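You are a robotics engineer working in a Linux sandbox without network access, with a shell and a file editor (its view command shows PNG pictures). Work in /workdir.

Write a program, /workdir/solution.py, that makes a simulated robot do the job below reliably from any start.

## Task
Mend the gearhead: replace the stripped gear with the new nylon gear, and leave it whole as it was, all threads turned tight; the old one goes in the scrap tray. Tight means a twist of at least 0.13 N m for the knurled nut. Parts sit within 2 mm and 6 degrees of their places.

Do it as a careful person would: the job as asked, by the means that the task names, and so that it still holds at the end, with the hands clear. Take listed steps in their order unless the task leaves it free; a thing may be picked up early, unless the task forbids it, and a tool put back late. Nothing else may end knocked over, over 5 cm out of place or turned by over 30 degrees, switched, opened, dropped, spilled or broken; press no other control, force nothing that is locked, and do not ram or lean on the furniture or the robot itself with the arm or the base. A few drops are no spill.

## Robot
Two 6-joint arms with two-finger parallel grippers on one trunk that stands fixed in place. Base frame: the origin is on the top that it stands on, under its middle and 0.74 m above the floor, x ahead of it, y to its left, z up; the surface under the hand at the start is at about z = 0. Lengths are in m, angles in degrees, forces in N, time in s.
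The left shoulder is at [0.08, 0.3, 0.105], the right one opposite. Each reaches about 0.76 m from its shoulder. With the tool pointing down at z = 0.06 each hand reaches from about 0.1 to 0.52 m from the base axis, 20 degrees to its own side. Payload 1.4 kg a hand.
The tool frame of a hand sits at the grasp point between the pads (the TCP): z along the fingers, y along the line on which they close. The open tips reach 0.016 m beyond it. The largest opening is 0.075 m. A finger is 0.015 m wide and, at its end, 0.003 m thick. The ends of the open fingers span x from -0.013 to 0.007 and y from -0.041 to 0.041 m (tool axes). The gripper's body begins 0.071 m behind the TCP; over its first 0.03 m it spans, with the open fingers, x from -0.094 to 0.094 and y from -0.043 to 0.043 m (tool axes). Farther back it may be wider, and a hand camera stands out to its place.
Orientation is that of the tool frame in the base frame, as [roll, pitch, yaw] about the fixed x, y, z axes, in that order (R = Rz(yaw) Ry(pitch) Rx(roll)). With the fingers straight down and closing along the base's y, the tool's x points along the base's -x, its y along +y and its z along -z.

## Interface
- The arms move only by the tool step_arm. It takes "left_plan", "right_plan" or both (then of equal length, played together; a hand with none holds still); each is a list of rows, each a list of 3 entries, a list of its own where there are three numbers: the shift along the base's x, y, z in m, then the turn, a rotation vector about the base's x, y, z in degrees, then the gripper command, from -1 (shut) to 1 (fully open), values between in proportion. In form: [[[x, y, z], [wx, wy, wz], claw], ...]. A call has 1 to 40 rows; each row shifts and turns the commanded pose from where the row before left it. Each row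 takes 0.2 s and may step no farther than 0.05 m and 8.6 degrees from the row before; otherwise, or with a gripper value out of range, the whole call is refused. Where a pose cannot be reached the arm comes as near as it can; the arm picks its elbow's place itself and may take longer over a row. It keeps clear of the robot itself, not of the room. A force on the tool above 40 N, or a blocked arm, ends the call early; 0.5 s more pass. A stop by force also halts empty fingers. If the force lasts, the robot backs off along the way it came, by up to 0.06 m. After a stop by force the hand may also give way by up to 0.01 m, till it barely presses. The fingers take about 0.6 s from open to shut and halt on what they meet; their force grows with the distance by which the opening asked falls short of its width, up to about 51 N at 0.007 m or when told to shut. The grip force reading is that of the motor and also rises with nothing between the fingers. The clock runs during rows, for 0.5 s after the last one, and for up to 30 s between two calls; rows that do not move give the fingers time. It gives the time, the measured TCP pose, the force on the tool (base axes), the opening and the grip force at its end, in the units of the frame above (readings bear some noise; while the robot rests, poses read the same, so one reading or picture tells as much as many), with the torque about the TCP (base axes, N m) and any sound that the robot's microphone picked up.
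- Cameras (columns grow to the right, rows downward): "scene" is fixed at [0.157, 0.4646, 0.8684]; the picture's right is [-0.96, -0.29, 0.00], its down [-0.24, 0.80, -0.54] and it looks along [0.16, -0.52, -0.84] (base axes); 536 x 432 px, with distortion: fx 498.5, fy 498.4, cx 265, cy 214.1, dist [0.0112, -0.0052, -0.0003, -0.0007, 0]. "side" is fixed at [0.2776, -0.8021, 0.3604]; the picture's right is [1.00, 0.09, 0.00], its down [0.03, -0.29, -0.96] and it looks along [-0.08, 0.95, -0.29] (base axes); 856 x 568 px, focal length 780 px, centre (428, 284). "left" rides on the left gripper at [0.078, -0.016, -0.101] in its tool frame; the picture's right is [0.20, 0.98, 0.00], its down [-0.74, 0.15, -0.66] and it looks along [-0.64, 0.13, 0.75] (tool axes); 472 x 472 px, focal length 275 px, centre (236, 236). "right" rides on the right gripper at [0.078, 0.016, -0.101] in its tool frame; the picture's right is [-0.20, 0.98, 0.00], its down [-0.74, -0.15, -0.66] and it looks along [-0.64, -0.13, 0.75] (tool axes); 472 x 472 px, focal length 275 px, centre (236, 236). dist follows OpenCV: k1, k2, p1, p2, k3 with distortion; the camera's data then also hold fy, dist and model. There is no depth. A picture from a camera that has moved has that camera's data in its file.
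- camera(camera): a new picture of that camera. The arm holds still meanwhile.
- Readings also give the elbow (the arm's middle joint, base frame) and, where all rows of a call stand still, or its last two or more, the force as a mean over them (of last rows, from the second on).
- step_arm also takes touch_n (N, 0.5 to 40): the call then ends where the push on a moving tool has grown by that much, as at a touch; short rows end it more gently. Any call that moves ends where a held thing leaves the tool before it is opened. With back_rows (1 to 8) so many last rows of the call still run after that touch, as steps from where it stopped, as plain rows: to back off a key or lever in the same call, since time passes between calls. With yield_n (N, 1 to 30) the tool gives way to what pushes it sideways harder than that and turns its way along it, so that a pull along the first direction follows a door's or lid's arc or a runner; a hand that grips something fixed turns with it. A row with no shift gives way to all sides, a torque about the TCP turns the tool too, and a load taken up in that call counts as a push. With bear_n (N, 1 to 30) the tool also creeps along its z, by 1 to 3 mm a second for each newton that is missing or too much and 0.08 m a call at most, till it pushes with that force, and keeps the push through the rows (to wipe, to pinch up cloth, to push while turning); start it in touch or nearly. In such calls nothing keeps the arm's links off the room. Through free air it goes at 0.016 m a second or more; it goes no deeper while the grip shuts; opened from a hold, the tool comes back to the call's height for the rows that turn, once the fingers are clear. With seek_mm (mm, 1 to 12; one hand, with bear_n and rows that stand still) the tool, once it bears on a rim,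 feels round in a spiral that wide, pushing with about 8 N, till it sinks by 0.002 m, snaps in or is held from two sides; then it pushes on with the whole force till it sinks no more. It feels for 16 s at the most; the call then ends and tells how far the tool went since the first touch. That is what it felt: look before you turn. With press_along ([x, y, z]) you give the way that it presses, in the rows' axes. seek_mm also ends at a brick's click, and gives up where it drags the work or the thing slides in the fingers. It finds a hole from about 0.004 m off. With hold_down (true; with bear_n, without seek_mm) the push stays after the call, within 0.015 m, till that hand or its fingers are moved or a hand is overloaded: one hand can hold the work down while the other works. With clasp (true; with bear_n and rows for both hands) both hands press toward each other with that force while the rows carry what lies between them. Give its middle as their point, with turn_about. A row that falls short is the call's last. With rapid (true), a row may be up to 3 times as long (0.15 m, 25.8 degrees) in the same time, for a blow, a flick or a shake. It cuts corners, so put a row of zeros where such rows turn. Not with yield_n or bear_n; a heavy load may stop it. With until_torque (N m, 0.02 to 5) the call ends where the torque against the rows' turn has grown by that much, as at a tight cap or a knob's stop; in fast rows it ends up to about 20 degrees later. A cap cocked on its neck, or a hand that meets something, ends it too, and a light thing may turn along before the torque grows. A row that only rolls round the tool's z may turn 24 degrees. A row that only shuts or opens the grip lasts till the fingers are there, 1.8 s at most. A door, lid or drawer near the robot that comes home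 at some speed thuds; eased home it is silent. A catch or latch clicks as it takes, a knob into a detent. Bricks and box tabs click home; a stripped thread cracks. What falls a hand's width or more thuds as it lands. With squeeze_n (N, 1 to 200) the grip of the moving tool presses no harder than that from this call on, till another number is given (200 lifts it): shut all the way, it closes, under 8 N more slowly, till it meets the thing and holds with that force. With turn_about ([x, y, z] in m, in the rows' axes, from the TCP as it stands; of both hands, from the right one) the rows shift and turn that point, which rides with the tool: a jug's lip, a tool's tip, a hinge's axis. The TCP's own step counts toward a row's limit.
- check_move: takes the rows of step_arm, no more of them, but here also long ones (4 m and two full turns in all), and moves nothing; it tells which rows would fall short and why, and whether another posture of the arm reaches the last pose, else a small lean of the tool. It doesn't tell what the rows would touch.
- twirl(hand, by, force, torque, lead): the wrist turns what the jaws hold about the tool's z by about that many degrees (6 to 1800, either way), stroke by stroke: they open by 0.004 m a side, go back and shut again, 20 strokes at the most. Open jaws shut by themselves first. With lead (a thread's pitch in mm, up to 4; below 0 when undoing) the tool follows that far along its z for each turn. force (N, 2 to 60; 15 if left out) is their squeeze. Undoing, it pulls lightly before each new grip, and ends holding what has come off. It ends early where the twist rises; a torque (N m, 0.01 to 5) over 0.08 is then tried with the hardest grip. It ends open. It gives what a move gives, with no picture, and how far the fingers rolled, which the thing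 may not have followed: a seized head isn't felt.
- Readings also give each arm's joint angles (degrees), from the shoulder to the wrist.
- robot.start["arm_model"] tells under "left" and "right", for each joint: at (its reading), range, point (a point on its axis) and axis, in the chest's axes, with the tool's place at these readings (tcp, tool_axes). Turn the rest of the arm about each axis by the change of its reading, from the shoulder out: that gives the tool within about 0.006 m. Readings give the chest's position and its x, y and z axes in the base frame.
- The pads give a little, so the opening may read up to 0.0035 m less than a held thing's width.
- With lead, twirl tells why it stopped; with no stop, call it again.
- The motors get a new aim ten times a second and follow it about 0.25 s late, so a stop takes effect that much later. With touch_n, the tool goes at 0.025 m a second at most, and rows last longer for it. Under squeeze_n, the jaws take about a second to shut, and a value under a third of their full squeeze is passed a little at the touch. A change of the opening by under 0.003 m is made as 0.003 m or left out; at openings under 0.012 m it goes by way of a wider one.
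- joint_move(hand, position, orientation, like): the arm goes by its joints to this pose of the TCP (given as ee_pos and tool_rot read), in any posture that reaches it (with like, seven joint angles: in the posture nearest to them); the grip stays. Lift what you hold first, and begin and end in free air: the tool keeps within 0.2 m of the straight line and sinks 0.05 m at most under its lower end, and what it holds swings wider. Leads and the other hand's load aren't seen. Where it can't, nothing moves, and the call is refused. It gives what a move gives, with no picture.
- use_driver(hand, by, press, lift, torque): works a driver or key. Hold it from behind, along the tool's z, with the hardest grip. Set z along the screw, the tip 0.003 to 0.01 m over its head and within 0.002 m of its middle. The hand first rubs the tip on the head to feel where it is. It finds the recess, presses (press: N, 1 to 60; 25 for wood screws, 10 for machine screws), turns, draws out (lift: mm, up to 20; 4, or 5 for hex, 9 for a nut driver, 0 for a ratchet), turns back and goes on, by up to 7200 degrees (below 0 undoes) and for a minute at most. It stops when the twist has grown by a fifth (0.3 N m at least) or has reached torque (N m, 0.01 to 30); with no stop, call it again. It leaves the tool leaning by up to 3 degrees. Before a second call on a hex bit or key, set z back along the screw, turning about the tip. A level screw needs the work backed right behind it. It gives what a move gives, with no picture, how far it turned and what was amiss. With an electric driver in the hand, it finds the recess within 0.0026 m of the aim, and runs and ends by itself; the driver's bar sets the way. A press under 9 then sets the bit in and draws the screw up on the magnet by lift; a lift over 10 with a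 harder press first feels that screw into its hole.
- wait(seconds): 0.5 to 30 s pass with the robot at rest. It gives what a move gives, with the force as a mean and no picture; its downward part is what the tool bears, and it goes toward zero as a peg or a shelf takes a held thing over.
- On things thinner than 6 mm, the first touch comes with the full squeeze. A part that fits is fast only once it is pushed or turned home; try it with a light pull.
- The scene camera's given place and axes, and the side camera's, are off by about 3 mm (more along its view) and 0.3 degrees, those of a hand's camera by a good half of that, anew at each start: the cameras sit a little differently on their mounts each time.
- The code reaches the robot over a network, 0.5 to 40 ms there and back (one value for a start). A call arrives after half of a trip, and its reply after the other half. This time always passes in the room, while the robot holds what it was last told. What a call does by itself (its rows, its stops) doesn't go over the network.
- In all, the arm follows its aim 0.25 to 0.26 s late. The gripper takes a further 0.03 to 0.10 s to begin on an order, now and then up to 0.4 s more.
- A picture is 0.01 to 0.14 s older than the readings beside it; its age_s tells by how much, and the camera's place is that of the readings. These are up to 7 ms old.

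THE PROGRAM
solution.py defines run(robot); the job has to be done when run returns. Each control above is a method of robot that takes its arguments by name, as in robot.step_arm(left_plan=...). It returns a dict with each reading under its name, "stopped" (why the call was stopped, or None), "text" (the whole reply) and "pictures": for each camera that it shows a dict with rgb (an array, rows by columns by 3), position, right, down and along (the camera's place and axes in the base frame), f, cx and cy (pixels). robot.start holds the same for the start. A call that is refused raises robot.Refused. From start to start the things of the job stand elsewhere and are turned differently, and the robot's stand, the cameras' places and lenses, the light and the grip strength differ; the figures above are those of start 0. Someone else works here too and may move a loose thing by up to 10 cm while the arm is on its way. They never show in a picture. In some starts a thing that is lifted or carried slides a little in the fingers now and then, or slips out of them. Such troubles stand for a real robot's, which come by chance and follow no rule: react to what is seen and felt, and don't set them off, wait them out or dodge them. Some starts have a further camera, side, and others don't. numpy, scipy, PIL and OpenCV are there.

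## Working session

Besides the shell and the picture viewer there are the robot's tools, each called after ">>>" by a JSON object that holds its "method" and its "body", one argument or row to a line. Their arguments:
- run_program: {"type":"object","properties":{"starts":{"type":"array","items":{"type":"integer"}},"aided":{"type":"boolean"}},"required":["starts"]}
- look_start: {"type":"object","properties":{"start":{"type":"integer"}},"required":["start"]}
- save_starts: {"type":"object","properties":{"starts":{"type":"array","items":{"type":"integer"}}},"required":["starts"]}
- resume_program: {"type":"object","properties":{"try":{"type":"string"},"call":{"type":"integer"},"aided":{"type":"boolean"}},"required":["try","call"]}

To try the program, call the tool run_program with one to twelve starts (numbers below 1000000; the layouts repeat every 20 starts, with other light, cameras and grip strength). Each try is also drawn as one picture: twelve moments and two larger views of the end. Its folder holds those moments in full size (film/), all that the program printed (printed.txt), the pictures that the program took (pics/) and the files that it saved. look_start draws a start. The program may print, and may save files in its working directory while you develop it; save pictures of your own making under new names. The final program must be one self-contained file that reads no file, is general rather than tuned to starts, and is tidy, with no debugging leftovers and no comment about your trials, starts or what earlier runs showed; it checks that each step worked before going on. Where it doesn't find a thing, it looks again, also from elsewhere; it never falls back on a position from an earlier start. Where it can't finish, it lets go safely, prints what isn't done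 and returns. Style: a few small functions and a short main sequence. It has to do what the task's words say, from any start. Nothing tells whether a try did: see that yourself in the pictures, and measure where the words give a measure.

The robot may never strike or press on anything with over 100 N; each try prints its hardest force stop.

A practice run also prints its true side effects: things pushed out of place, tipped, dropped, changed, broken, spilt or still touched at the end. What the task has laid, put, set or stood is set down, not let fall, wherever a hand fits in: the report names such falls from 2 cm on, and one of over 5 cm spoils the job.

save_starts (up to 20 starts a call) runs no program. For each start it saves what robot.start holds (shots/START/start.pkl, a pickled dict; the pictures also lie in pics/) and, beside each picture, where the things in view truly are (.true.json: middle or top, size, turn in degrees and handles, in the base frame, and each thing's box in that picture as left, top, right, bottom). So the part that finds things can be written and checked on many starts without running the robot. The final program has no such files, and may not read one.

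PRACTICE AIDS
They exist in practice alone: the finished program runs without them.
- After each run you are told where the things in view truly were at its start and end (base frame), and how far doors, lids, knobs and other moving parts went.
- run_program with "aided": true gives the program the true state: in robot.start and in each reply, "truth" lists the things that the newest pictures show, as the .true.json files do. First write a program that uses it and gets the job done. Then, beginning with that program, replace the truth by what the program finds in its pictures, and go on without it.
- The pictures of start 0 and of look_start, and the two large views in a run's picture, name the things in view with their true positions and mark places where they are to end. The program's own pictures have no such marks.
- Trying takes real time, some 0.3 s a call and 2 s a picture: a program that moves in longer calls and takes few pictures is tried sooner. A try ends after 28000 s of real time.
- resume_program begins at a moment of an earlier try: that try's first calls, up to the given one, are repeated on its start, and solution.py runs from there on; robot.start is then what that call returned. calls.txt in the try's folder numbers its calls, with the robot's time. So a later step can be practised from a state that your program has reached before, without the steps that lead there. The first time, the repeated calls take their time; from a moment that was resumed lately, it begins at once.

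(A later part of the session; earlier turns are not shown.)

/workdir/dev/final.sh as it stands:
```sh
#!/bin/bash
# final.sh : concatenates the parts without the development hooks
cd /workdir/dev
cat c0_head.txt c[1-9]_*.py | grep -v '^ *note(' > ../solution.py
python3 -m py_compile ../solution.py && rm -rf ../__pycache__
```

```bash
cd /workdir; cat dev/c4_bench.py dev/c5_nut.py dev/c7_main.py
```

```text
# ---------------------------------------------------------------- the bench

CELL = 4 * MM


def hand_points(T, jaws, bearing):
    """Points on the outside of the fingers, the gripper's body, its camera and the wrist."""
    fingers = [(x, side * (jaws / 2 + 0.003 + flare * rise), TIP - rise)
               for rise in np.arange(0, 0.075, 0.008) for side in (-1, 1) for flare in (0, 0.2, 0.4)
               for x in np.linspace(0.007, -0.007 - max(rise, 1.6 * rise - 0.025), 5)]
    body = [(x, y, -0.071 - 0.2 * max(x, 0)) for x in np.arange(-0.1, 0.11, 0.02) for y in (-0.045, 0, 0.045)]
    wrist = apply(level(apply(T, [-0.044, 0, -0.14]), bearing), [(0.11, y, 0) for y in (-0.035, 0, 0.035)])
    return np.vstack([apply(T, fingers + body), wrist])


class Bench:
    """A map of where the mat is bare."""

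    def __init__(self):
        self.corner = np.array([-0.1, -0.6])
        self.places = np.stack(np.meshgrid(np.arange(200), np.arange(300), [0]), -1)[:, :, 0] * CELL
        self.places[..., :2] += self.corner
        self.bare = np.zeros(self.places.shape[:2], bool)

    def cells(self, points):
        index = ((points[..., :2] - self.corner) / CELL).round().astype(np.int32)
        return np.clip(index, 0, np.array(self.bare.shape[::-1]) - 1)

    def patch(self, points):
        return cv2.fillPoly(np.zeros(self.bare.shape, np.uint8), [cv2.convexHull(self.cells(points))], 1) > 0

    def see(self, view):
        """Takes in a picture, and gives the cells where it shows something other than mat."""
        other, blocked = np.moveaxis(sample(np.dstack([view.mask("other"), view.blocked]), view.project(self.places)), 2, 0)
        shown = (blocked < 0.1) & (np.linalg.norm(self.places - view.pose[:3, 3], axis=2) < 2.2 * view.pose[2, 3])
        self.bare |= shown & (other < 0.5)
        return shown & (other >= 0.5)

    def confine(self, view):
        """A copy of a picture with all masked that is too large for a gear or lies over ground never seen bare."""
        view = view.without([])
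        flat = (np.dstack(np.indices(view.blocked.shape)[::-1]) - view.centre) / view.focal
        rays = flat @ view.pose[:3, :2].T + view.pose[:3, 2]
        depth = view.pose[2, 3] / np.maximum(-rays[..., 2:], 1e-3)
        bare = self.read(cv2.erode(np.uint8(self.bare), np.ones((3, 3))), view.pose[:3, 3] + rays * depth)
        large = np.zeros_like(bare)
        for tone in "pale", "dark":
            patches = cv2.erode(np.uint8(view.mask(tone) > view.blocked), np.ones((3, 3)))
            for outline in cv2.findContours(patches, cv2.RETR_EXTERNAL, cv2.CHAIN_APPROX_NONE)[0]:
                scale = np.median(depth[outline[..., 1], outline[..., 0]]) / view.focal[0]
                if cv2.contourArea(outline) * scale ** 2 > 0.065 ** 2:
                    cv2.fillPoly(large, [outline], 1)
        view.blocked[bare <= cv2.dilate(large, np.ones((5, 5)))] = 1
        return view

    def read(self, layer, points):
        cells = self.cells(points)
        return layer[cells[..., 1], cells[..., 0]]

    def stack(self, hulls):
        return np.max([self.patch(hull) * np.float32(hull[:, 2].max()) for hull in hulls], 0)

    def unknown(self, hulls):
        """The cells that were never seen bare, apart from those at these things."""
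        return ~self.bare & (cv2.dilate(self.stack(hulls), np.ones((5, 5))) == 0)

    def heights(self, hulls, skipped, berth=0.0):
        """How high things stand, but for the skipped ones.

        What is not known may rise steeply from its edge, and like a wall from its sides, for as far as berth.
        """
        depth = cv2.distanceTransform(np.uint8(self.unknown(hulls + skipped)), cv2.DIST_L2, 3) * CELL
        depth = np.minimum(cv2.dilate(depth, np.ones((2 * int(berth / CELL) + 1, 1))), 8 * depth)
        return np.maximum(self.stack(hulls), np.minimum(3 * depth, 0.01 + 2 * depth))

    def room(self, heights, arm, T, jaws, bodies=()):
        """How far the hand at T and the bodies in it stay above what stands round them. The mat may be nearer."""
        heights = cv2.dilate(np.where(heights > 0, heights, np.float32(-0.006)), np.ones((3, 3)))
        points = hand_points(T, jaws, arm.bearing(T[:3, 3]))
        return min([*points[:, 2] - self.read(heights, points),
                    *(body[:, 2].min() - heights[self.patch(body)].max() for body in bodies)])

    def spots(self, heights, kind, yaw, near, margin):
        """Poses in which a thing has bare mat all round it, the nearest first."""
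        rim = self.cells(apply(level(np.r_[self.corner + 25 * CELL, 0], yaw), kind.rim[:, 0]))
        taken = cv2.dilate(np.uint8(heights > 0), cv2.fillPoly(np.zeros((51, 51), np.uint8), [rim], 1))
        places = self.places[::2, ::2][cv2.distanceTransform(1 - taken, cv2.DIST_L2, 3)[::2, ::2] * CELL > margin]
        return [level(place, yaw) for place in places[np.argsort(np.linalg.norm(places - near, axis=1))]]


# ---------------------------------------------------------------- parts that have tumbled

VOXEL = 3 * MM
PITCHES = np.array([-45, 30]) * DEG


class Silhouettes:
    """Finds how a part lies from several pictures; each comes with the evidence of its pixels, from -1 to 1.

    The part lies on the mat or on one of the hulls, never on ground that is not known.
    Only its two widest bodies are drawn, since a polished shaft mirrors what is round it.
    """

    def __init__(self, kind, pictures, bench, hulls):
        self.kind, self.pictures, self.bench = kind, pictures, bench
        self.middle = kind.bodies[0].mean(0)
        self.bodies, self.hull = [body - self.middle for body in kind.bodies[:2]], kind.hull - self.middle
        self.sizes = np.sort(np.ptp(kind.bodies[0], axis=0))
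        self.low = cv2.erode(bench.stack(hulls) + bench.unknown(hulls), np.ones((3, 3)))
        self.high = cv2.dilate(bench.stack(hulls), np.ones((3, 3)))
        self.random = np.random.default_rng(0)

    def guesses(self, near, count=60000):
        """Poses round near that the pictures leave room for."""
        corner = near * [1, 1, 0] - [44 * VOXEL, 44 * VOXEL, 0]
        voxels = np.moveaxis(np.indices((89, 89, 36)), 0, 3) * VOXEL + corner
        volume = np.mean([sample(cv2.GaussianBlur(evidence, (0, 0), 1.5), view.project(voxels.reshape(89, -1, 3)))
                          for view, evidence in self.pictures], 0).reshape(89, 89, 36)
        weight = np.maximum(volume.ravel().astype(float) - 0.3, 1e-6) ** 2
        places = self.random.choice(voxels.reshape(-1, 3), count, p=weight / weight.sum())
        axes = Rotation.from_quat(self.random.normal(size=(count, 4))).as_matrix()
        if not self.kind.round:
            axes[axes[:, 2, 2] < 0, :, 1:] *= -1
        inner = np.vstack([share * body for body in self.bodies for share in ((0.85,) if self.kind.round else (0.85, 0.4))])
        index = ((places[:, None] + inner @ axes.transpose(0, 2, 1) - corner) / VOXEL).round().astype(int)
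        filled = volume[tuple(np.clip(index, 0, [88, 88, 35]).transpose(2, 0, 1))].mean(1)
        sunk = np.maximum(-(places[:, 2] + (axes[:, 2] @ self.hull.T).min(1)) - VOXEL, 0)
        return [pose(places[k], axes[k]) for k in np.argsort(50 * sunk - filled)[:200]]

    def score(self, T):
        """The evidence inside the part's outline, less a fine for a pose in which it could not lie."""
        area = 0
        for view, evidence in self.pictures:
            inside = np.zeros(evidence.shape, np.uint8)
            for body in self.bodies:
                cv2.fillConvexPoly(inside, cv2.convexHull(np.int32(view.project(apply(T, body)) * 8)), 1, shift=3)
            area += evidence[inside > 0].sum() * (0.9 * norm((T - view.pose)[:3, 3]) / view.focal[0]) ** 2
        points = apply(T, self.hull)
        low, high = self.bench.read(self.low, points), self.bench.read(self.high, points)
        fine = max((low - points[:, 2]).max() - 0.003, (points[:, 2] - high).min() - 0.02, 0) / self.sizes[2]
        if not high.any():
            fine += abs(points[:, 2].min()) / self.sizes[2] + 0.5 * np.abs(np.arccos(T[2, 2].clip(-1, 1)) - self.kind.rests).min()
        return area / (self.sizes[1:].prod() * len(self.pictures)) - fine

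    def climb(self, T):
        best = self.score(T), T
        for scale in np.geomspace(1, 0.06, 350):
            step = self.random.normal(size=6) * np.repeat([0.12 * self.sizes[2], 0.3], 3) * self.random.integers(2, size=6)
            T = nudge(best[1], scale * step)
            best = max(best, (self.score(T), T), key=first)
        return best

    def find(self, near):
        """The score and the pose that explain the pictures best."""
        score, T = max(map(self.climb, sorted(self.guesses(near), key=self.score)[-8:]), key=first)
        return score, T @ pose(-self.middle)


def pinches(kind, T, body):
    """Ways to take a body of a part that lies at T between the fingertips.

    Each is the tool's pose and the frame in the part that the hand can then bring level onto the mat.
    """
    length = np.ptp(body[:, 2]) * kind.round
    for along, grip in itertools.product(steps(0.3 * length, 4 * MM), kind.grips):
        middle = level(body.mean(0) + [0, 0, along], grip)
        for pitch in np.arange(-180, 180, 7.5) * DEG:
            tool = middle @ pose(axes=turn([0, np.pi + pitch, 0])) @ pose([0, 0, 0.0035 - TIP])
            if (T @ tool)[2, 2] < -0.7 and abs((T @ tool)[2, 1]) < 0.26:
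                rest = middle @ pose(axes=turn([0, pitch - np.clip(pitch, *PITCHES), 0])) @ spun(-grip)
                lowest = min(apply(inverse(rest), kind.hull)[:, 2].min(), hand_points(inverse(rest) @ tool, 0, 0)[:, 2].min() - 0.004)
                yield T @ tool, rest @ pose([0, 0, lowest])


# ---------------------------------------------------------------- the nuts

SPAN = 116 * DEG
LEAD = 1 * MM / (2 * np.pi)
THREAD = 2060 * DEG
# The wrist winds up by one degree for about 0.1 N m.
SNUG, FIRM, TIGHT = np.array([0.7, 1.5, 2.1]) * DEG


class Wrench:
    """A hand that turns a nut, which stands at place, stroke by stroke."""

    def __init__(self, arm, place):
        self.arm, self.place, self.hold = arm, np.array(place), NUT.held(0)
        self.low, self.high = (sign * next((span for span in SPAN - np.arange(0, 60, 4) * DEG
                                            if arm.lean(self.tool(sign * span)) < 10 * DEG), 0) for sign in (-1, 1))
        self.roll, self.lead, self.turned = 0.0, np.zeros(6), 0.0

    def tool(self, roll):
        return level(self.place, self.arm.bearing(self.place) + roll) @ inverse(self.hold)

    def arc(self, roll):
        start, self.roll = self.roll, roll
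        return [self.tool(angle) for angle in np.linspace(start, roll, int(abs(roll - start) / (22 * DEG)) + 2)[1:]]

    def regrip(self, roll):
        """Opens the fingers and rolls back round the nut."""
        self.hold = NUT.held(0)
        self.arm.swing(NUT.width + SLACK, *self.arc(roll), lead=self.lead)
        self.lead[:3] += 0.6 * self.arm.miss(self.tool(roll))[:3]

    def turn(self, roll):
        """Turns the nut with the hardest grip. Gives the angle by which the wrist is wound up."""
        by = roll - self.roll
        self.place[2] += LEAD * by
        self.turned += abs(by)
        self.arm.swing(*[0.0][:int(self.arm.jaws > 0)], *self.arc(roll), lead=self.lead)
        note("turn", (self.turned / DEG, self.arm.lag()[5] / DEG, self.arm.miss(self.tool(roll))[:3] * 1000, self.lead[:3] * 1000))
        if not self.arm.holds(NUT.width):
            raise Mishap("the fingers have come off a nut")
        return self.arm.lag()[5] * np.sign(by)

    def undo(self):
        """Turns the nut till a light pull lifts it."""
        self.arm.settle(self.tool(self.low), 1.2 * MM, 2)
        self.roll, self.lead[:3] = self.low, self.arm.lag()[:3]
        while self.turned < 1.6 * THREAD:
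            self.turn(self.high)
            if self.arm.pull():
                return
            self.regrip(self.low)
        raise Mishap("a nut does not come off")

    def start(self, nut):
        """Presses the held nut on its stud and turns it once. Tells whether the thread has taken it."""
        self.hold, self.roll, self.turned = nut.hold, self.high, 0.0
        self.place[:2] = (self.arm.pose() @ nut.hold)[:2, 3]
        self.place[2] = nut.seat[2, 3] + NUT.entry
        self.arm.sink(raised(self.tool(self.high), -0.004), 1.5 * MM, 0.007)
        note("on stud", (gap(self.arm.pose() @ nut.hold, nut.seat)[:3] * 1000,))
        self.lead[:3] = self.arm.lag()[:3] - 0.003 * UP[:3]
        self.turn(self.low)
        self.lead[2] += 0.004
        self.arm.shift(0.004 * UP)
        self.place[:2] = nut.seat[:2, 3]
        return not self.arm.pull()

    def tighten(self):
        """Runs the nut down, and turns it on in small steps till the wrist is wound up enough."""
        while self.turned + self.high - self.low < 0.85 * THREAD:
            self.regrip(self.high)
            self.turn(self.low)
        twists, bearing = [], 0.0
        twist = most = 0.0
        while twist < TIGHT and bearing < 50 * DEG and self.turned < 1.6 * THREAD:
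            if self.roll < self.low + 4 * DEG:
                self.regrip(self.high)
            step = min(np.clip(12 * (TIGHT - twist), 4 * DEG, 20 * DEG), self.roll - self.low)
            twists.append(self.turn(self.roll - step))
            twist = twists[-1] - min(np.median(twists[:8]), DEG)
            most, bearing = max(most, twist), (bearing + step) * (twist > SNUG)
        self.arm.shift(-self.arm.lag() * [0, 0, 0, 0, 0, 0.7])
        self.arm.move(NUT.width + SLACK, raised(self.arm.pose(), 0.025), lead=self.lead)
        note("tight", (self.turned / DEG, most / DEG))
        if most < FIRM:
            raise Mishap("a nut does not get tight")


def run(robot):
    job, todo = Job(robot), []
    try:
        job.survey()
        todo += [(job.take_off, part) for part in (*job.nuts, job.cover, job.output, job.old_gear)]
        todo += [(job.put_on, part) for part in (job.new_gear, job.output, job.cover, *job.nuts)]
        while todo:
            job.do(*todo[0])
            del todo[0]
    except (Trouble, robot.Refused) as trouble:
        note("TROUBLE", str(trouble))
        undone = ", ".join(f"{step.__name__.replace('_', ' ')} the {part.name}" for step, part in todo)
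        print(f"Stopped: {trouble}. Not done: {undone or 'the whole job'}.")
    for arm in job.arms:
        job.withdraw(arm)
```

```bash
cd /workdir; sed -n 1,330p dev/c6_job.py
```

```text
# ---------------------------------------------------------------- the job

TRUNK = [ring(AXIS, radius, top)[:, 0] for radius, top in ((0.052, 0.05), (0.035, 0.1), (0.018, 0.2))]
CLEAR = 18 * MM
TRIES = [level((0, 0, 0))] * 2 + [level(apply(spun(k * 2.4), [radius * MM, 0, 0]), turned * DEG) for k, (radius, turned)
                                  in enumerate([(0.9, 0), (0.9, 0), (0.9, 0), (0, 1), (0, -1), (1.8, 0), (1.8, 0), (1.8, 0)])]


class Job:
    def __init__(self, robot):
        self.robot, self.bench, self.frame = robot, Bench(), None
        self.arms = [Arm(robot, side) for side in ("right", "left")]
        self.resting, self.active = set(), self.arms[0]

    # ------------------------------------------------------------ looking

    def rest(self, arm):
        if arm not in self.resting:
            arm.travel(arm.facing(arm.foot + [0.2, 0.1 * arm.foot[1], 0]))
            self.resting.add(arm)

    def use(self, arm):
        for other in self.arms:
            if other is not arm:
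                self.rest(other)
        self.resting.discard(arm)
        self.active = arm
        return arm

    def overviews(self):
        for arm in self.arms:
            self.rest(arm)
        for name in ("scene", "side"):
            if name in self.robot.start["pictures"]:
                yield View(self.robot.camera(camera=name)["pictures"][name])

    def lay_out(self):
        def seat(centre, z):
            return self.frame @ pose([*centre, z])

        self.nuts = [Part("nut", NUT, seat(stud, COVER_TOP)) for stud in STUDS]
        self.cover = Part("cover", COVER, seat(AXIS, BASE_TOP))
        self.output = Part("output gear", OUTPUT_GEAR, seat(SHAFT, 0.0245))
        self.old_gear = Part("stripped gear", OLD_GEAR, seat(MIDDLE, 0.0315))
        self.new_gear = Part("new gear", NEW_GEAR, seat(MIDDLE, 0.0315), False)
        self.brass = Part("brass gear", BRASS_GEAR, seat(INPUT, 0.0245))
        self.tray = Part("scrap tray", TRAY, None, False)
        self.parts = [*self.nuts, self.cover, self.output, self.old_gear, self.new_gear, self.brass, self.tray]

    def survey(self):
        """Finds the gearhead, the new gear and the scrap tray."""
        views = [View(self.robot.start["pictures"]["scene"]), *self.overviews()]
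        for arm in self.arms:
            if not any(arm.find_mount() or arm.shift(0.02 * UP) for _ in range(3)):
                raise Trouble(f"the {arm.side} hand's camera does not show its fingers")
        self.find_frame(views)
        self.lay_out()
        for view in views:
            self.bench.see(view)
        for arm in self.arms[::-1]:
            views += self.take_bearings(arm)
        for part in self.new_gear, self.tray:
            score, found = max((self.search(view, part, self.frame, 0.5) for view in views), key=first)
            note("survey", (part.name, score, found[:3, 3] * 1000 if score else 0))
            part.pose = found if score > self.likely(part) else next(self.hunt(part))
        self.bench.bare |= self.bench.patch(self.new_gear.hull())

    def stand(self, arm, roll=0.0):
        """Takes a hand to where it has the gearhead in sight."""
        reach = (self.frame[:3, 3] - arm.foot) * [1, 1, 0]
        self.use(arm).travel(arm.facing(arm.foot + reach * min(1, 0.41 / norm(reach)), roll))

    def find_frame(self, views):
        """Finds the gearhead, with the hands if need be, and makes sure from close by which way round it stands."""
        share, frame = max(map(find_gearhead, views), key=first)
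        for arm in self.arms:
            if share < 0.55:
                self.use(arm).travel(arm.facing([0.22, 0.2 * arm.foot[1], 0]))
                share, frame = find_gearhead(arm.look(), 3)
        if share < 0.55:
            raise Trouble("the gearhead is not in sight")
        self.frame, arm = frame, self.arms[1]
        self.stand(arm)
        view, shape = arm.look(), gearhead_shape(None, STUDS, True, True)
        self.frame = max(frame, frame @ spun(np.pi), key=lambda T: view.register(shape, T, doubt(15, 2.5)).count)
        note("flip", ([view.register(shape, T, doubt(15, 2.5)).count for T in (frame, frame @ spun(np.pi))],))

    def take_bearings(self, arm):
        """Learns a hand's errors from pictures of the gearhead, and gives these pictures."""
        views = []
        for roll in np.array([0, 80, -80, -40, 40, 0]) * DEG:
            self.stand(arm, roll)
            if self.sight(arm):
                views.append(self.view)
            if len(views) == 3:
                return views
        raise Trouble(f"the {arm.side} hand cannot make out the gearhead")

    def hulls(self, skip=None):
        """The things on the bench whose places are known; the gearhead's pale housing comes first."""
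        parts = [part for part in self.parts if part.pose is not None and part is not skip]
        return [apply(self.frame, body) for body in HOUSING + FITTINGS] + sum((part.bodies(part.pose) for part in parts), [])

    def heights(self, part, berth=0.0):
        robot = TRUNK + [arm.base for arm in self.arms]
        return self.bench.heights(self.hulls(part) + robot, [] if part.pose is None else [part.hull()], berth)

    def search(self, view, part, near, reach):
        return view.without(self.hulls(part)).search(part.kind, near[:3, 3] * [1, 1, 0], reach)

    def likely(self, part):
        """The score from which a patch is worth a closer look. A part that has been handled may have tumbled."""
        return 0.35 if part is self.tray else 0.68 if part.pose is None else 0.45

    def sight(self, arm):
        """Looks with a hand, and measures what it holds and where it is. Tells whether the gearhead showed."""
        view = arm.look()
        if arm.load is not None:
            self.check_hold(arm, view)
            view = view.without([apply(view.pose @ inverse(arm.mount) @ arm.load.hold, arm.load.kind.hull)])
        nuts = [stud for stud, nut in zip(STUDS, self.nuts) if nut.fitted]
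        shape = gearhead_shape(apply(inverse(self.frame), view.pose[:3, 3]), nuts, self.cover.fitted, self.output.fitted)
        located = arm.locate(view, self.frame, shape)
        view.pose, self.view = arm.pose() @ arm.mount, view
        self.taken = self.bench.see(view) if arm.fixes else np.zeros_like(self.bench.bare)
        note("at", apply(inverse(self.frame), arm.pose()[:3, 3]) * 1000)
        return located

    def check_hold(self, arm, view):
        """Measures how the held part sits in the fingers."""
        part, view = arm.load, view.without([])
        if part.rest is not None:
            return
        view.pose = arm.mount
        turns = [yaw for yaw in part.kind.turns if abs(yaw) < 9 * DEG]
        spread = doubt([2, 0.5, 0.5], [0.7, 1.5, 2 * (len(turns) > 1) + 0.01])
        near = variants(part.hold, (steps(0.002, 0.6 * MM), [0], [0]), turns)
        fit = view.measure(part.kind.shape, near, spread)
        note("hold", view, fit, fit.pose[:3, 3] * 1000, fit.pose[:2, 2] / DEG)
        if fit.share < 0.48:
            wide = [variants(nudge(part.hold, [0, 0, 0, 0, tilt, 0]), (steps(0.01, MM), [0], steps(0.008, 4 * MM) + 0.004), turns)
                    for tilt in steps(21 * DEG, 7 * DEG)]
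            slid = view.measure(part.kind.shape, np.concatenate(wide), spread + doubt([0, 0, 2], [0, 3, 0]), 10)
            note("slid", view, slid, slid.pose[:3, 3] * 1000, slid.pose[:2, 2] / DEG)
            fit = slid if slid.count > 1.25 * fit.count else fit
        if fit.share > 0.48 and fit.count > 11:
            part.hold = fit.pose

    def measure(self, part, near, reach):
        """Looks for the edges of a part that stands about at near in the newest picture."""
        kind, grid = part.kind, steps(reach, 0.7 * MM if part.kind.round else 1.5 * MM)
        fit = self.view.measure(kind.shape, variants(near, (grid, grid, [0]), kind.turns),
                                doubt([2, 2, 0.7], [0.3, 0.3, 2 * (len(kind.turns) > 1) + 0.01]))
        note(part.name, self.view, fit, fit.pose[:3, 3] * 1000, heading(fit.pose) / DEG)
        least = 0.5 if part is self.old_gear else 0.6 if kind.teeth else 0.72
        if fit.share > least and fit.count > 0.35 * len(kind.shape.pairs):
            return level(fit.pose[:3, 3], heading(fit.pose))
        return None

    def spot(self, part):
        """Looks for a loose part in the newest picture, near where it was. Tells whether it showed."""
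        for reach in 0.015, 0.13:
            score, found = self.search(self.view, part, part.pose, reach)
            note("search", (part.name, reach, score))
            if score > 0.55 and part is not self.tray:
                found = self.measure(part, found @ spun(heading(part.pose) * part.kind.round), 0.003)
            if score > 0.55 and found is not None:
                part.pose = found
                return True
        return False

    def has_room(self, arm, part, T):
        return self.bench.room(self.heights(part), arm, T, OPEN) > 0.01 and arm.lean(T) < 20 * DEG

    def look_from(self, arm, T):
        self.use(arm).travel(T, OPEN)
        self.sight(arm)
        return self.view

    def lookouts(self, part, near):
        """Pictures from the fixed cameras, and then from the hands wherever they have room."""
        for view in self.overviews():
            yield view.without([hand_points(arm.pose(), OPEN, arm.bearing(arm.pose()[:3, 3])) for arm in self.arms])
        stands = [(arm, arm.facing(apply(level(arm.foot * [1, 1, 0], bearing * np.sign(arm.foot[1])), [radius, 0, TRAVEL]), roll))
                  for arm in self.arms for bearing in np.array([-70, -35, 0, 35]) * DEG
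                  for radius, roll in ((0.35, 0), (0.25, 1.2), (0.25, -1.2))]
        for arm, stand in sorted(stands, key=lambda pair: norm((pair[1] - near)[:2, 3])):
            if self.has_room(arm, part, stand):
                yield self.look_from(arm, stand)

    def hunt(self, part):
        """Gives the likely poses of a lost part, from more and more pictures."""
        known, likely, tried = part.pose is not None, self.likely(part), []
        near, far = (part.pose, 0.3) if known else (self.frame, 0.5)
        for view in self.lookouts(part, near):
            view = view.without(TRUNK + [arm.base for arm in self.arms])
            if known and part.kind.round:
                view = self.bench.confine(view.without(self.hulls(part)))
            for reach in 0.13, far, far:
                score, found = self.search(view, part, near, reach)
                note("hunt", (part.name, reach, score, found[:3, 3] * 1000 if score else 0))
                if score > likely:
                    view = view.without([apply(found, part.kind.hull)])
                    if sum(norm(gap(found, T)[:2]) < 0.03 for T in tried) < 2:
                        tried.append(found)
                        yield found
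        raise Trouble(f"the {part.name} is not to be found")

    def evidence(self, view, part):
        """For each pixel, how much it speaks for a part's being there (1) or against it (-1)."""
        hulls, other = self.hulls(part), view.mask("other")
        value = other * (2 - self.bench.confine(view.without(hulls)).blocked) - 1
        if part is self.cover:
            value = np.maximum(2 * view.mask("blue"), 0.7 * other) - 1
        elif part.kind.dark:
            housing, rest = (view.without(some).blocked for some in (hulls[:len(HOUSING)], hulls[len(HOUSING):]))
            value = np.where(housing, np.minimum(2 * view.mask("dark") - 1, 1 - rest), value)
        return value * (1 - view.blocked)

    def inspect(self, arm, part):
        """Looks at a part from all sides, and gives its pose however it lies, or None."""
        place, views = at_height(part.pose, TRAVEL)[:3, 3], []
        inward = (arm.foot - place) * [1, 1, 0] / norm((arm.foot - place)[:2])
        for roll in sorted(steps(101 * DEG, 50 * DEG), reverse=bool(arm.roll(arm.pose()) > 0)):
            stands = (arm.facing(place + back * inward, roll) for back in (0, 0.04, -0.04, 0.08, 0.12))
            stand = next((T for T in stands if self.has_room(arm, part, T)), None)
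            if stand is not None:
                views.append(self.look_from(arm, stand))
        if len(views) < 2:
            return None
        pictures = [(view, self.evidence(view, part)) for view in views]
        score, found = Silhouettes(part.kind, pictures, self.bench, self.hulls(part)).find(place)
        note("LIES", views, None, part, found, score)
        return found if score > 0.1 else None

    # ------------------------------------------------------------ carrying

    def holds(self, arm, part):
        """The ways to hold a part in which this hand's wrist can bring it to its seat."""
        holds = [part.kind.held(grip) for grip in part.kind.grips]
        return [hold for hold in holds if part.kind.round or abs(arm.roll(part.seat @ inverse(hold))) < SPAN]

    def grasp(self, arm, part, T, holds=None, heights=None):
        """The best tool pose for a part that stands on the bench at T, with its cost."""
        heights, best = self.heights(part) if heights is None else heights, (np.inf, None)
        for hold in holds or self.holds(arm, part):
            tool = T @ inverse(hold)
            tight = max(0, 0.01 - self.bench.room(heights, arm, tool, part.kind.width + SLACK + 4 * MM))
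            cost = tight / (2 * MM) + 0.2 * abs(arm.roll(tool)) + 4 * arm.stops_near(tool)
            if cost < best[0] and tight < 0.06:
                best = min(best, (cost + arm.lean(raised(tool, 0.02)) / (2 * DEG), tool), key=first)
        return best

    def take(self, arm, part, tool, width, rest=None):
        """Comes down round a part and shuts the fingers."""
        arm.move(raised(tool, 0.004), lead=arm.lag(), pace=0.012)
        arm.settle(tool, MM, 3)
        note("take", arm.miss(tool)[:3] * 1000)
        if arm.miss(tool)[2] < -4 * MM:
            arm.balk()
        arm.move(0.0, STILL)
        if not arm.holds(width):
            raise Mishap(f"the {part.name} is not in the fingers")
        hold = inverse(arm.pose()) @ part.pose
        hold[1, 3] = 0
        if not part.fitted:
            self.bench.bare |= self.bench.patch(part.hull())
        self.have(arm, part, hold, rest)

    def have(self, arm, part, hold, rest=None):
        """Notes how a part sits in the fingers that have just shut on it."""
        arm.load, part.pose, part.fitted = part, None, False
        part.hold, part.rest, part.width = hold, rest, arm.read("opening")
        self.check_hold(arm, arm.look())
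        part.gripped = part.hold

    def draw_up(self, arm):
        """Raises the held part slowly till it is free of any pins."""
        arm.move(*arm.way(arm.pose(), raised(arm.pose(), arm.load.kind.entry + 0.01), 0.005), lead=arm.lag())

    def carry(self, arm, tool):
        """Takes the held part to above a tool pose, no higher than it has to be, so that it cannot fall far."""
        part, here = arm.load, arm.pose()
        heights = np.maximum(cv2.dilate(self.heights(part), np.ones((5, 5))), 0.015)
        way = [here, *arm.way(here, at_height(tool, here[2, 3]), 0.025)]
        needs = [T[2, 3] + CLEAR - self.bench.room(heights, arm, T, part.width, part.bodies(T @ part.hold)) for T in way]
        needs = [min(max(needs[:k + 2]), max(needs[max(k - 1, 0):]), TRAVEL + 0.02) for k in range(len(way))]
        note("carry", (np.array(needs) * 1000,))
        arm.move(*map(at_height, way, needs), pace=0.035)

    def release(self, arm, height=0.0):
        """Opens the fingers; the part stays where it stands."""
        part, arm.load = arm.load, None
        T = arm.pose() @ part.hold
        part.pose = at_height(level(T[:3, 3], heading(T)), height)
        arm.move(min(OPEN, part.width + SLACK), raised(arm.pose(), 0.03), lead=arm.lag(), pace=0.015)

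    def set_down(self, arm, tool, height=0.0):
        """Lowers the held part till it stands, and lets go."""
        arm.move(raised(tool, 0.008), lead=arm.lag(), pace=0.025)
        arm.sink(raised(tool, -0.012), 3 * MM, 0.006)
        note("set down", (arm.pose()[2, 3] - tool[2, 3]) * 1000)
        self.release(arm, height)

    def turned_holds(self, part):
        hold = part.hold if part.rest is None else part.hold @ part.rest
        return [hold @ spun(yaw) for yaw in (ANY_WAY if part.kind.round else (0, np.pi))]

    def free_spot(self, arm, taker):
        """A place on bare mat for the held part: on this hand's side, or where the taker's can have it, too."""
        part, hands = arm.load, {arm, taker or arm}
        near = self.frame[:3, 3] + [-0.05, 0.4 * sum(hand.foot[1] for hand in hands), 0]
        for margin, inner, outer, berth in (0.026, 0.22, 0.39, 0.1), (0.02, 0.18, 0.41, 0.1), (0.014, 0.16, 0.44, 0):
            heights = self.heights(part, berth)
            for spot in self.bench.spots(heights, part.kind, heading(self.frame), near, margin):
                if all(inner < norm((spot[:3, 3] - hand.foot)[:2]) < outer for hand in hands):
                    cost, tool = self.grasp(arm, part, spot, self.turned_holds(part), heights)
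                    if cost < 1 and (taker is None or self.grasp(taker, part, tool @ part.hold, None, heights)[0] < 1):
                        return tool @ part.hold
        raise Trouble(f"there is no room for the {part.name}")

    def park(self, arm, taker=None):
        """Stands the held part on the mat, at a spot that still looks bare from close by."""
        part = arm.load
        for _ in range(4):
            spot = self.free_spot(arm, taker)
            self.carry(arm, spot @ inverse(part.hold))
            self.sight(arm)
```

```bash
cd /workdir; sed -n 331,620p dev/c6_job.py
```

```text
            patch = self.bench.patch(apply(spot, part.kind.hull))
            note("spot", (spot[:3, 3] * 1000, (patch & self.taken).sum(), patch.sum()))
            if (patch & self.taken).sum() < 0.3 * patch.sum():
                return self.set_down(arm, spot @ inverse(part.hold))
            self.bench.bare &= ~self.taken
        raise Trouble(f"there is no room for the {part.name}")

    def pick(self, arm, part):
        """Tries once to pick up a loose part: True if it is held, False if it was elsewhere, None if it didn't show."""
        tool = self.grasp(arm, part, part.pose)[1]
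        if tool is None or not self.has_room(arm, part, at_height(tool, TRAVEL)):
            return None
        self.use(arm).travel(tool, min(OPEN, part.kind.width + 2 * SLACK))
        for rise in 0.03, None:
            self.sight(arm)
            if not self.spot(part):
                return None
            last, (cost, tool) = tool, self.grasp(arm, part, part.pose)
            if tool is None or norm(gap(tool, last)[:2]) > (0.02 if rise else 0.006):
                return False
            arm.move(*arm.way(arm.pose(), raised(tool, rise or 0.02)), min(OPEN, part.kind.width + SLACK + 4 * MM),
                     lead=arm.lag())
        self.take(arm, part, tool, part.kind.width)
        return True

    def pinch(self, arm, part):
        """The best way to take a tumbled part: its cost, the tool's pose, the part's width there and its rest."""
        best, heights = (np.inf,), self.heights(part)
        for body, placed in zip(part.kind.bodies, part.bodies(part.pose)):
            width = np.ptp(body[:, 0])
            for tool, rest in pinches(part.kind, part.pose, body):
                tight = max(0, 0.008 - self.bench.room(heights, arm, tool, min(OPEN, width + 1.5 * SLACK)))
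                cost = tight / (2 * MM) + 4 * np.arccos(rest[2, 2]) + 6 * abs(tool[2, 1]) + 3 * (1 + tool[2, 2])
                cost += 0.3 * abs(arm.roll(tool)) + 4 * arm.stops_near(tool) + (width < part.kind.hull[:, 0].max())
                if cost < best[0] and tight < 0.02 and abs(arm.roll(tool)) < 100 * DEG:
                    best = min(best, (cost + arm.lean(tool, raised(tool, 0.03)) / (2 * DEG), tool, width, rest), key=first)
            heights = np.maximum(heights, self.bench.stack([placed]))
        return best

    def set_up(self, part):
        """Sets a tumbled part on the mat, as upright as the hand can. False if the part showed, None if it didn't."""
        arm, last = self.nearest(part.pose), part.pose
        found = self.inspect(arm, part)
        if found is None:
            return None
        part.pose = found
        cost, *way = self.pinch(arm, part)
        note("pinch", (cost, *((way[0][:3, 3] * 1000, way[0][:3, 2], way[1], np.arccos(way[2][2, 2]) / DEG) if way else ())))
        if cost < np.inf and norm((part.hull().mean(0) - last[:3, 3])[:2]) < 0.025:
            arm.travel(way[0], min(OPEN, way[1] + 1.5 * SLACK))
            self.sight(arm)
            arm.move(raised(way[0], 0.035), lead=arm.lag())
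            self.sight(arm)
            self.take(arm, part, *way)
            self.draw_up(arm)
            self.park(arm)
        part.pose = level(part.hull().mean(0) * [1, 1, 0], heading(part.pose))
        return False

    def fetch(self, arm, part):
        """Gets a loose part into this hand from wherever it is; the other hand brings it nearer if need be."""
        if arm.load is part and part.rest is None:
            return
        for hand in self.arms:
            if hand.load is part:
                self.park(hand, arm)
        guesses, shown = self.hunt(part), None if part.pose is None else True
        for _ in range(12):
            if shown is None:
                part.pose = next(guesses)
            costs = {hand: self.grasp(hand, part, part.pose)[0] for hand in self.arms}
            hand = arm if costs[arm] < min(costs.values()) + 1.5 else min(costs, key=costs.get)
            shown = self.pick(hand, part)
            if shown and hand is arm and part.hold[2, 2] < -np.cos(3 * DEG):
                return
            if shown:
                self.park(hand, arm)
            if shown is None:
                shown = self.set_up(part)
        raise Trouble(f"the {part.name} cannot be picked up")

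    # ------------------------------------------------------------ the gearhead

    def along(self, arm, tools):
        """Of some tool poses, the one with the camera looking along the gearhead."""
        return min(tools, key=lambda tool: 2 * abs(wrap(heading(tool) - heading(self.frame) - np.pi / 2, np.pi))
                   + abs(arm.roll(tool)))

    def seat_grasp(self, arm, part):
        return self.along(arm, [part.seat @ inverse(hold) for hold in self.holds(arm, part)])

    def nearest(self, T):
        return min(self.arms, key=lambda arm: norm((T[:3, 3] - arm.foot)[:2]))

    def arm_for(self, part):
        if part.kind is NUT:
            return self.nearest(part.seat)
        return min(self.arms, key=lambda arm: arm.lean(raised(self.seat_grasp(arm, part), part.kind.entry + 0.006)) / DEG
                   + (arm.side == "left"))

    def approach(self, arm, part, tool):
        """Brings the open fingers over a fitted part, and makes sure of where they are."""
        arm.travel(tool, min(OPEN, part.kind.width + SLACK + 8 * MM * (part.kind is not NUT)))
        self.sight(arm)
        arm.move(raised(tool, 0.025), lead=arm.lag())
        if not self.sight(arm):
            raise Mishap("the gearhead is not where it was seen")

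    def lift_out(self, arm, part):
        """Draws a fitted part straight up off its pins."""
        tool = self.seat_grasp(arm, part)
        self.approach(arm, part, tool)
        self.take(arm, part, tool, part.kind.width)
        self.draw_up(arm)

    def line_up(self, arm, seat):
        """Brings the held part to rest just over the pins of a seat."""
        part, over = arm.load, raised(seat, arm.load.kind.entry + 0.003)
        if part.has_slid():
            raise Mishap(f"the {part.name} has slid in the fingers")
        arm.move(*arm.way(arm.pose(), raised(over, 0.004) @ inverse(part.hold)), lead=arm.lag())
        arm.settle(over @ inverse(part.hold), 0.5 * MM, 2)
        for _ in range(3):
            self.sight(arm)
            note("miss", gap(arm.pose() @ part.hold, seat) * np.repeat([1000, 1 / DEG], 3))
            if arm.settle(over @ inverse(part.hold), 0.45 * MM):
                break

    def meshing_seats(self, part):
        """The seats of a part, turned so that a gear's teeth fall between those of the pinion that drives it."""
        if not part.kind.teeth:
            return [part.seat]
        driver = self.new_gear if part is self.output else self.brass
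        phase = (heading(self.frame) - heading(driver.pose)) * PINION
        return [level(part.seat[:3, 3], heading(self.frame) + (phase + k * 2 * np.pi) / part.kind.teeth)
                for k in range(part.kind.teeth)]

    def push_home(self, arm, seat):
        """Lowers a part that is on its pins; a gear is turned a little if its teeth meet. Tells whether it is home."""
        part = arm.load
        for share in (0, 1 / 3, -1 / 3, 1 / 6, 1 / 2) if part.kind.teeth else (0, 0):
            tool = seat @ spun(share * 2 * np.pi / max(part.kind.teeth, 1)) @ inverse(part.hold)
            if share:
                arm.settle(at_height(tool, arm.pose()[2, 3] + 0.003), MM, 3)
            arm.sink(raised(tool, -0.003), 3 * MM)
            self.sight(arm)
            note("home", gap(arm.pose() @ part.hold, seat) * np.repeat([1000, 1 / DEG], 3))
            if (arm.pose() @ part.hold)[2, 3] < seat[2, 3] + 1.5 * MM:
                return True
        return False

    def insert(self, arm, part):
        """Sets the held part on its pins."""
        tool = self.along(arm, [seat @ inverse(part.hold) for seat in self.meshing_seats(part)])
        part.seat = tool @ part.hold
        self.carry(arm, tool)
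        self.sight(arm)
        for shift in TRIES:
            seat = part.seat @ shift
            self.line_up(arm, seat)
            if arm.sink(raised(seat, part.kind.entry - 0.004) @ inverse(part.hold), 1.5 * MM) and self.push_home(arm, seat):
                self.release(arm, seat[2, 3])
                part.fitted = True
                return
        raise Mishap(f"the {part.name} does not go onto its seat")

    def unscrew(self, arm, nut):
        """Turns a nut off its stud and holds it."""
        wrench = Wrench(arm, nut.seat[:3, 3])
        self.approach(arm, nut, wrench.tool(wrench.low))
        arm.move(wrench.tool(wrench.low), lead=arm.lag(), pace=0.012)
        wrench.undo()
        self.have(arm, nut, NUT.held(0))

    def screw_on(self, arm, nut):
        """Starts the held nut on its stud and turns it tight."""
        nut.hold = nut.hold @ spun(heading(inverse(nut.hold)))
        wrench = Wrench(arm, nut.seat[:3, 3] + [0, 0, NUT.entry])
        self.carry(arm, wrench.tool(wrench.high))
        self.sight(arm)
        for shift in TRIES[1:5]:
            self.line_up(arm, level(nut.seat[:3, 3], heading(wrench.tool(wrench.high))) @ shift)
            if wrench.start(nut):
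                arm.load, nut.pose, nut.fitted = None, nut.seat, True
                return wrench.tighten()
        raise Mishap("a nut does not take its thread")

    # ------------------------------------------------------------ the steps

    def remove(self, arm, part):
        if part.fitted:
            (self.unscrew if part.kind is NUT else self.lift_out)(self.use(arm), part)

    def take_off(self, part):
        """Takes a part off the gearhead, and stands it on the mat or, if it is scrap, in the tray."""
        arm = self.arm_for(part)
        self.remove(arm, part)
        if part is self.old_gear:
            return self.scrap(part)
        self.fetch(arm, part)
        self.park(arm)

    def scrap(self, part):
        """Stands a part in the middle of the scrap tray."""
        guesses, shown = self.hunt(self.tray), self.tray.pose is not None
        for roll in np.tile([0, 70, -70], 3) * DEG:
            if not shown:
                for arm in self.arms:
                    if arm.load is part:
                        self.park(arm)
                self.tray.pose = next(guesses)
            arm = self.nearest(self.tray.pose)
            self.fetch(arm, part)
            last = self.tray.pose
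            arm.travel(arm.facing(last[:3, 3], roll))
            self.sight(arm)
            shown = self.spot(self.tray)
            if shown and norm(gap(self.tray.pose, last)[:2]) < 0.025:
                floor, holds = raised(self.tray.pose, TRAY_FLOOR), self.turned_holds(part)
                tool = self.grasp(arm, part, floor, holds, self.heights(self.tray))[1]
                if tool is not None:
                    arm.travel(tool)
                    self.set_down(arm, tool, TRAY_FLOOR)
                    return self.check_tray(arm, part)
        raise Trouble("the scrap tray cannot be reached")

    def check_tray(self, arm, part):
        """Makes sure that the tray is round the part that was just stood in it."""
        arm.travel(arm.pose())
        self.sight(arm)
        if self.spot(self.tray) and norm(gap(part.pose, self.tray.pose)[:2]) > 0.04:
            raise Mishap(f"the {part.name} has not ended in the tray")

    def put_on(self, part):
        """Fetches a part and fits it."""
        arm = self.arm_for(part)
        self.remove(arm, part)
        self.fetch(arm, part)
        (self.screw_on if part.kind is NUT else self.insert)(arm, part)

    def recover(self, part):
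        """Frees the hand after a mishap, and looks for where the part has got to."""
        arm = self.active
        if arm.load is not None and arm.holds(part.width):
            return self.park(arm)
        if arm.load is not None:
            arm.load, part.pose = None, arm.pose() @ part.hold
        arm.move(min(OPEN, max(part.kind.width, arm.read("opening")) + SLACK))
        arm.travel(arm.pose())
        if part.pose is None:
            return
        part.fitted = False
        if norm(gap(part.pose, part.seat)[:2]) < 0.03:
            self.sight(arm)
            part.fitted = any(self.measure(part, raised(part.seat, rise), MM) is not None for rise in (0, 0.003, 0.006))
        part.pose = part.seat if part.fitted else level(part.pose[:3, 3] * [1, 1, 0], heading(part.pose))

    def do(self, step, part):
        note("STEP", self, None, step.__name__, part.name)
        for attempt in range(6):
            try:
                if attempt:
                    self.recover(part)
                return step(part)
            except Mishap as mishap:
                print(f"{mishap}; trying again".capitalize())
                note("MISHAP", str(mishap))
        raise Trouble(f"the {part.name} keeps going wrong")

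    def withdraw(self, arm):
        """Sets down what a hand still holds, and takes the hand out of the way."""
        for _ in range(3):
            try:
                if arm.load is not None and arm.holds(arm.load.width):
                    self.park(self.use(arm))
                arm.load = None
                if arm not in self.resting:
                    arm.move(min(OPEN, arm.read("opening") + SLACK))
                return self.rest(arm)
            except (Trouble, self.robot.Refused) as trouble:
                print(f"The {arm.side} hand is not clear yet: {trouble}")
```

```bash
cd /workdir; bash dev/final.sh; mkdir -p dev/old/v8; cp dev/c[0-9]_* dev/old/v8/; cp solution.py dev/old/v8/solution_final.py; grep -n "note(\|devtools\|checkpoint\|Spy\|open(\|pickle\|truth" solution.py; wc -l solution.py; python3 -m pyflakes solution.py 2>&1 | head
```

```text
1655 solution.py
python3.13: No module named pyflakes
```

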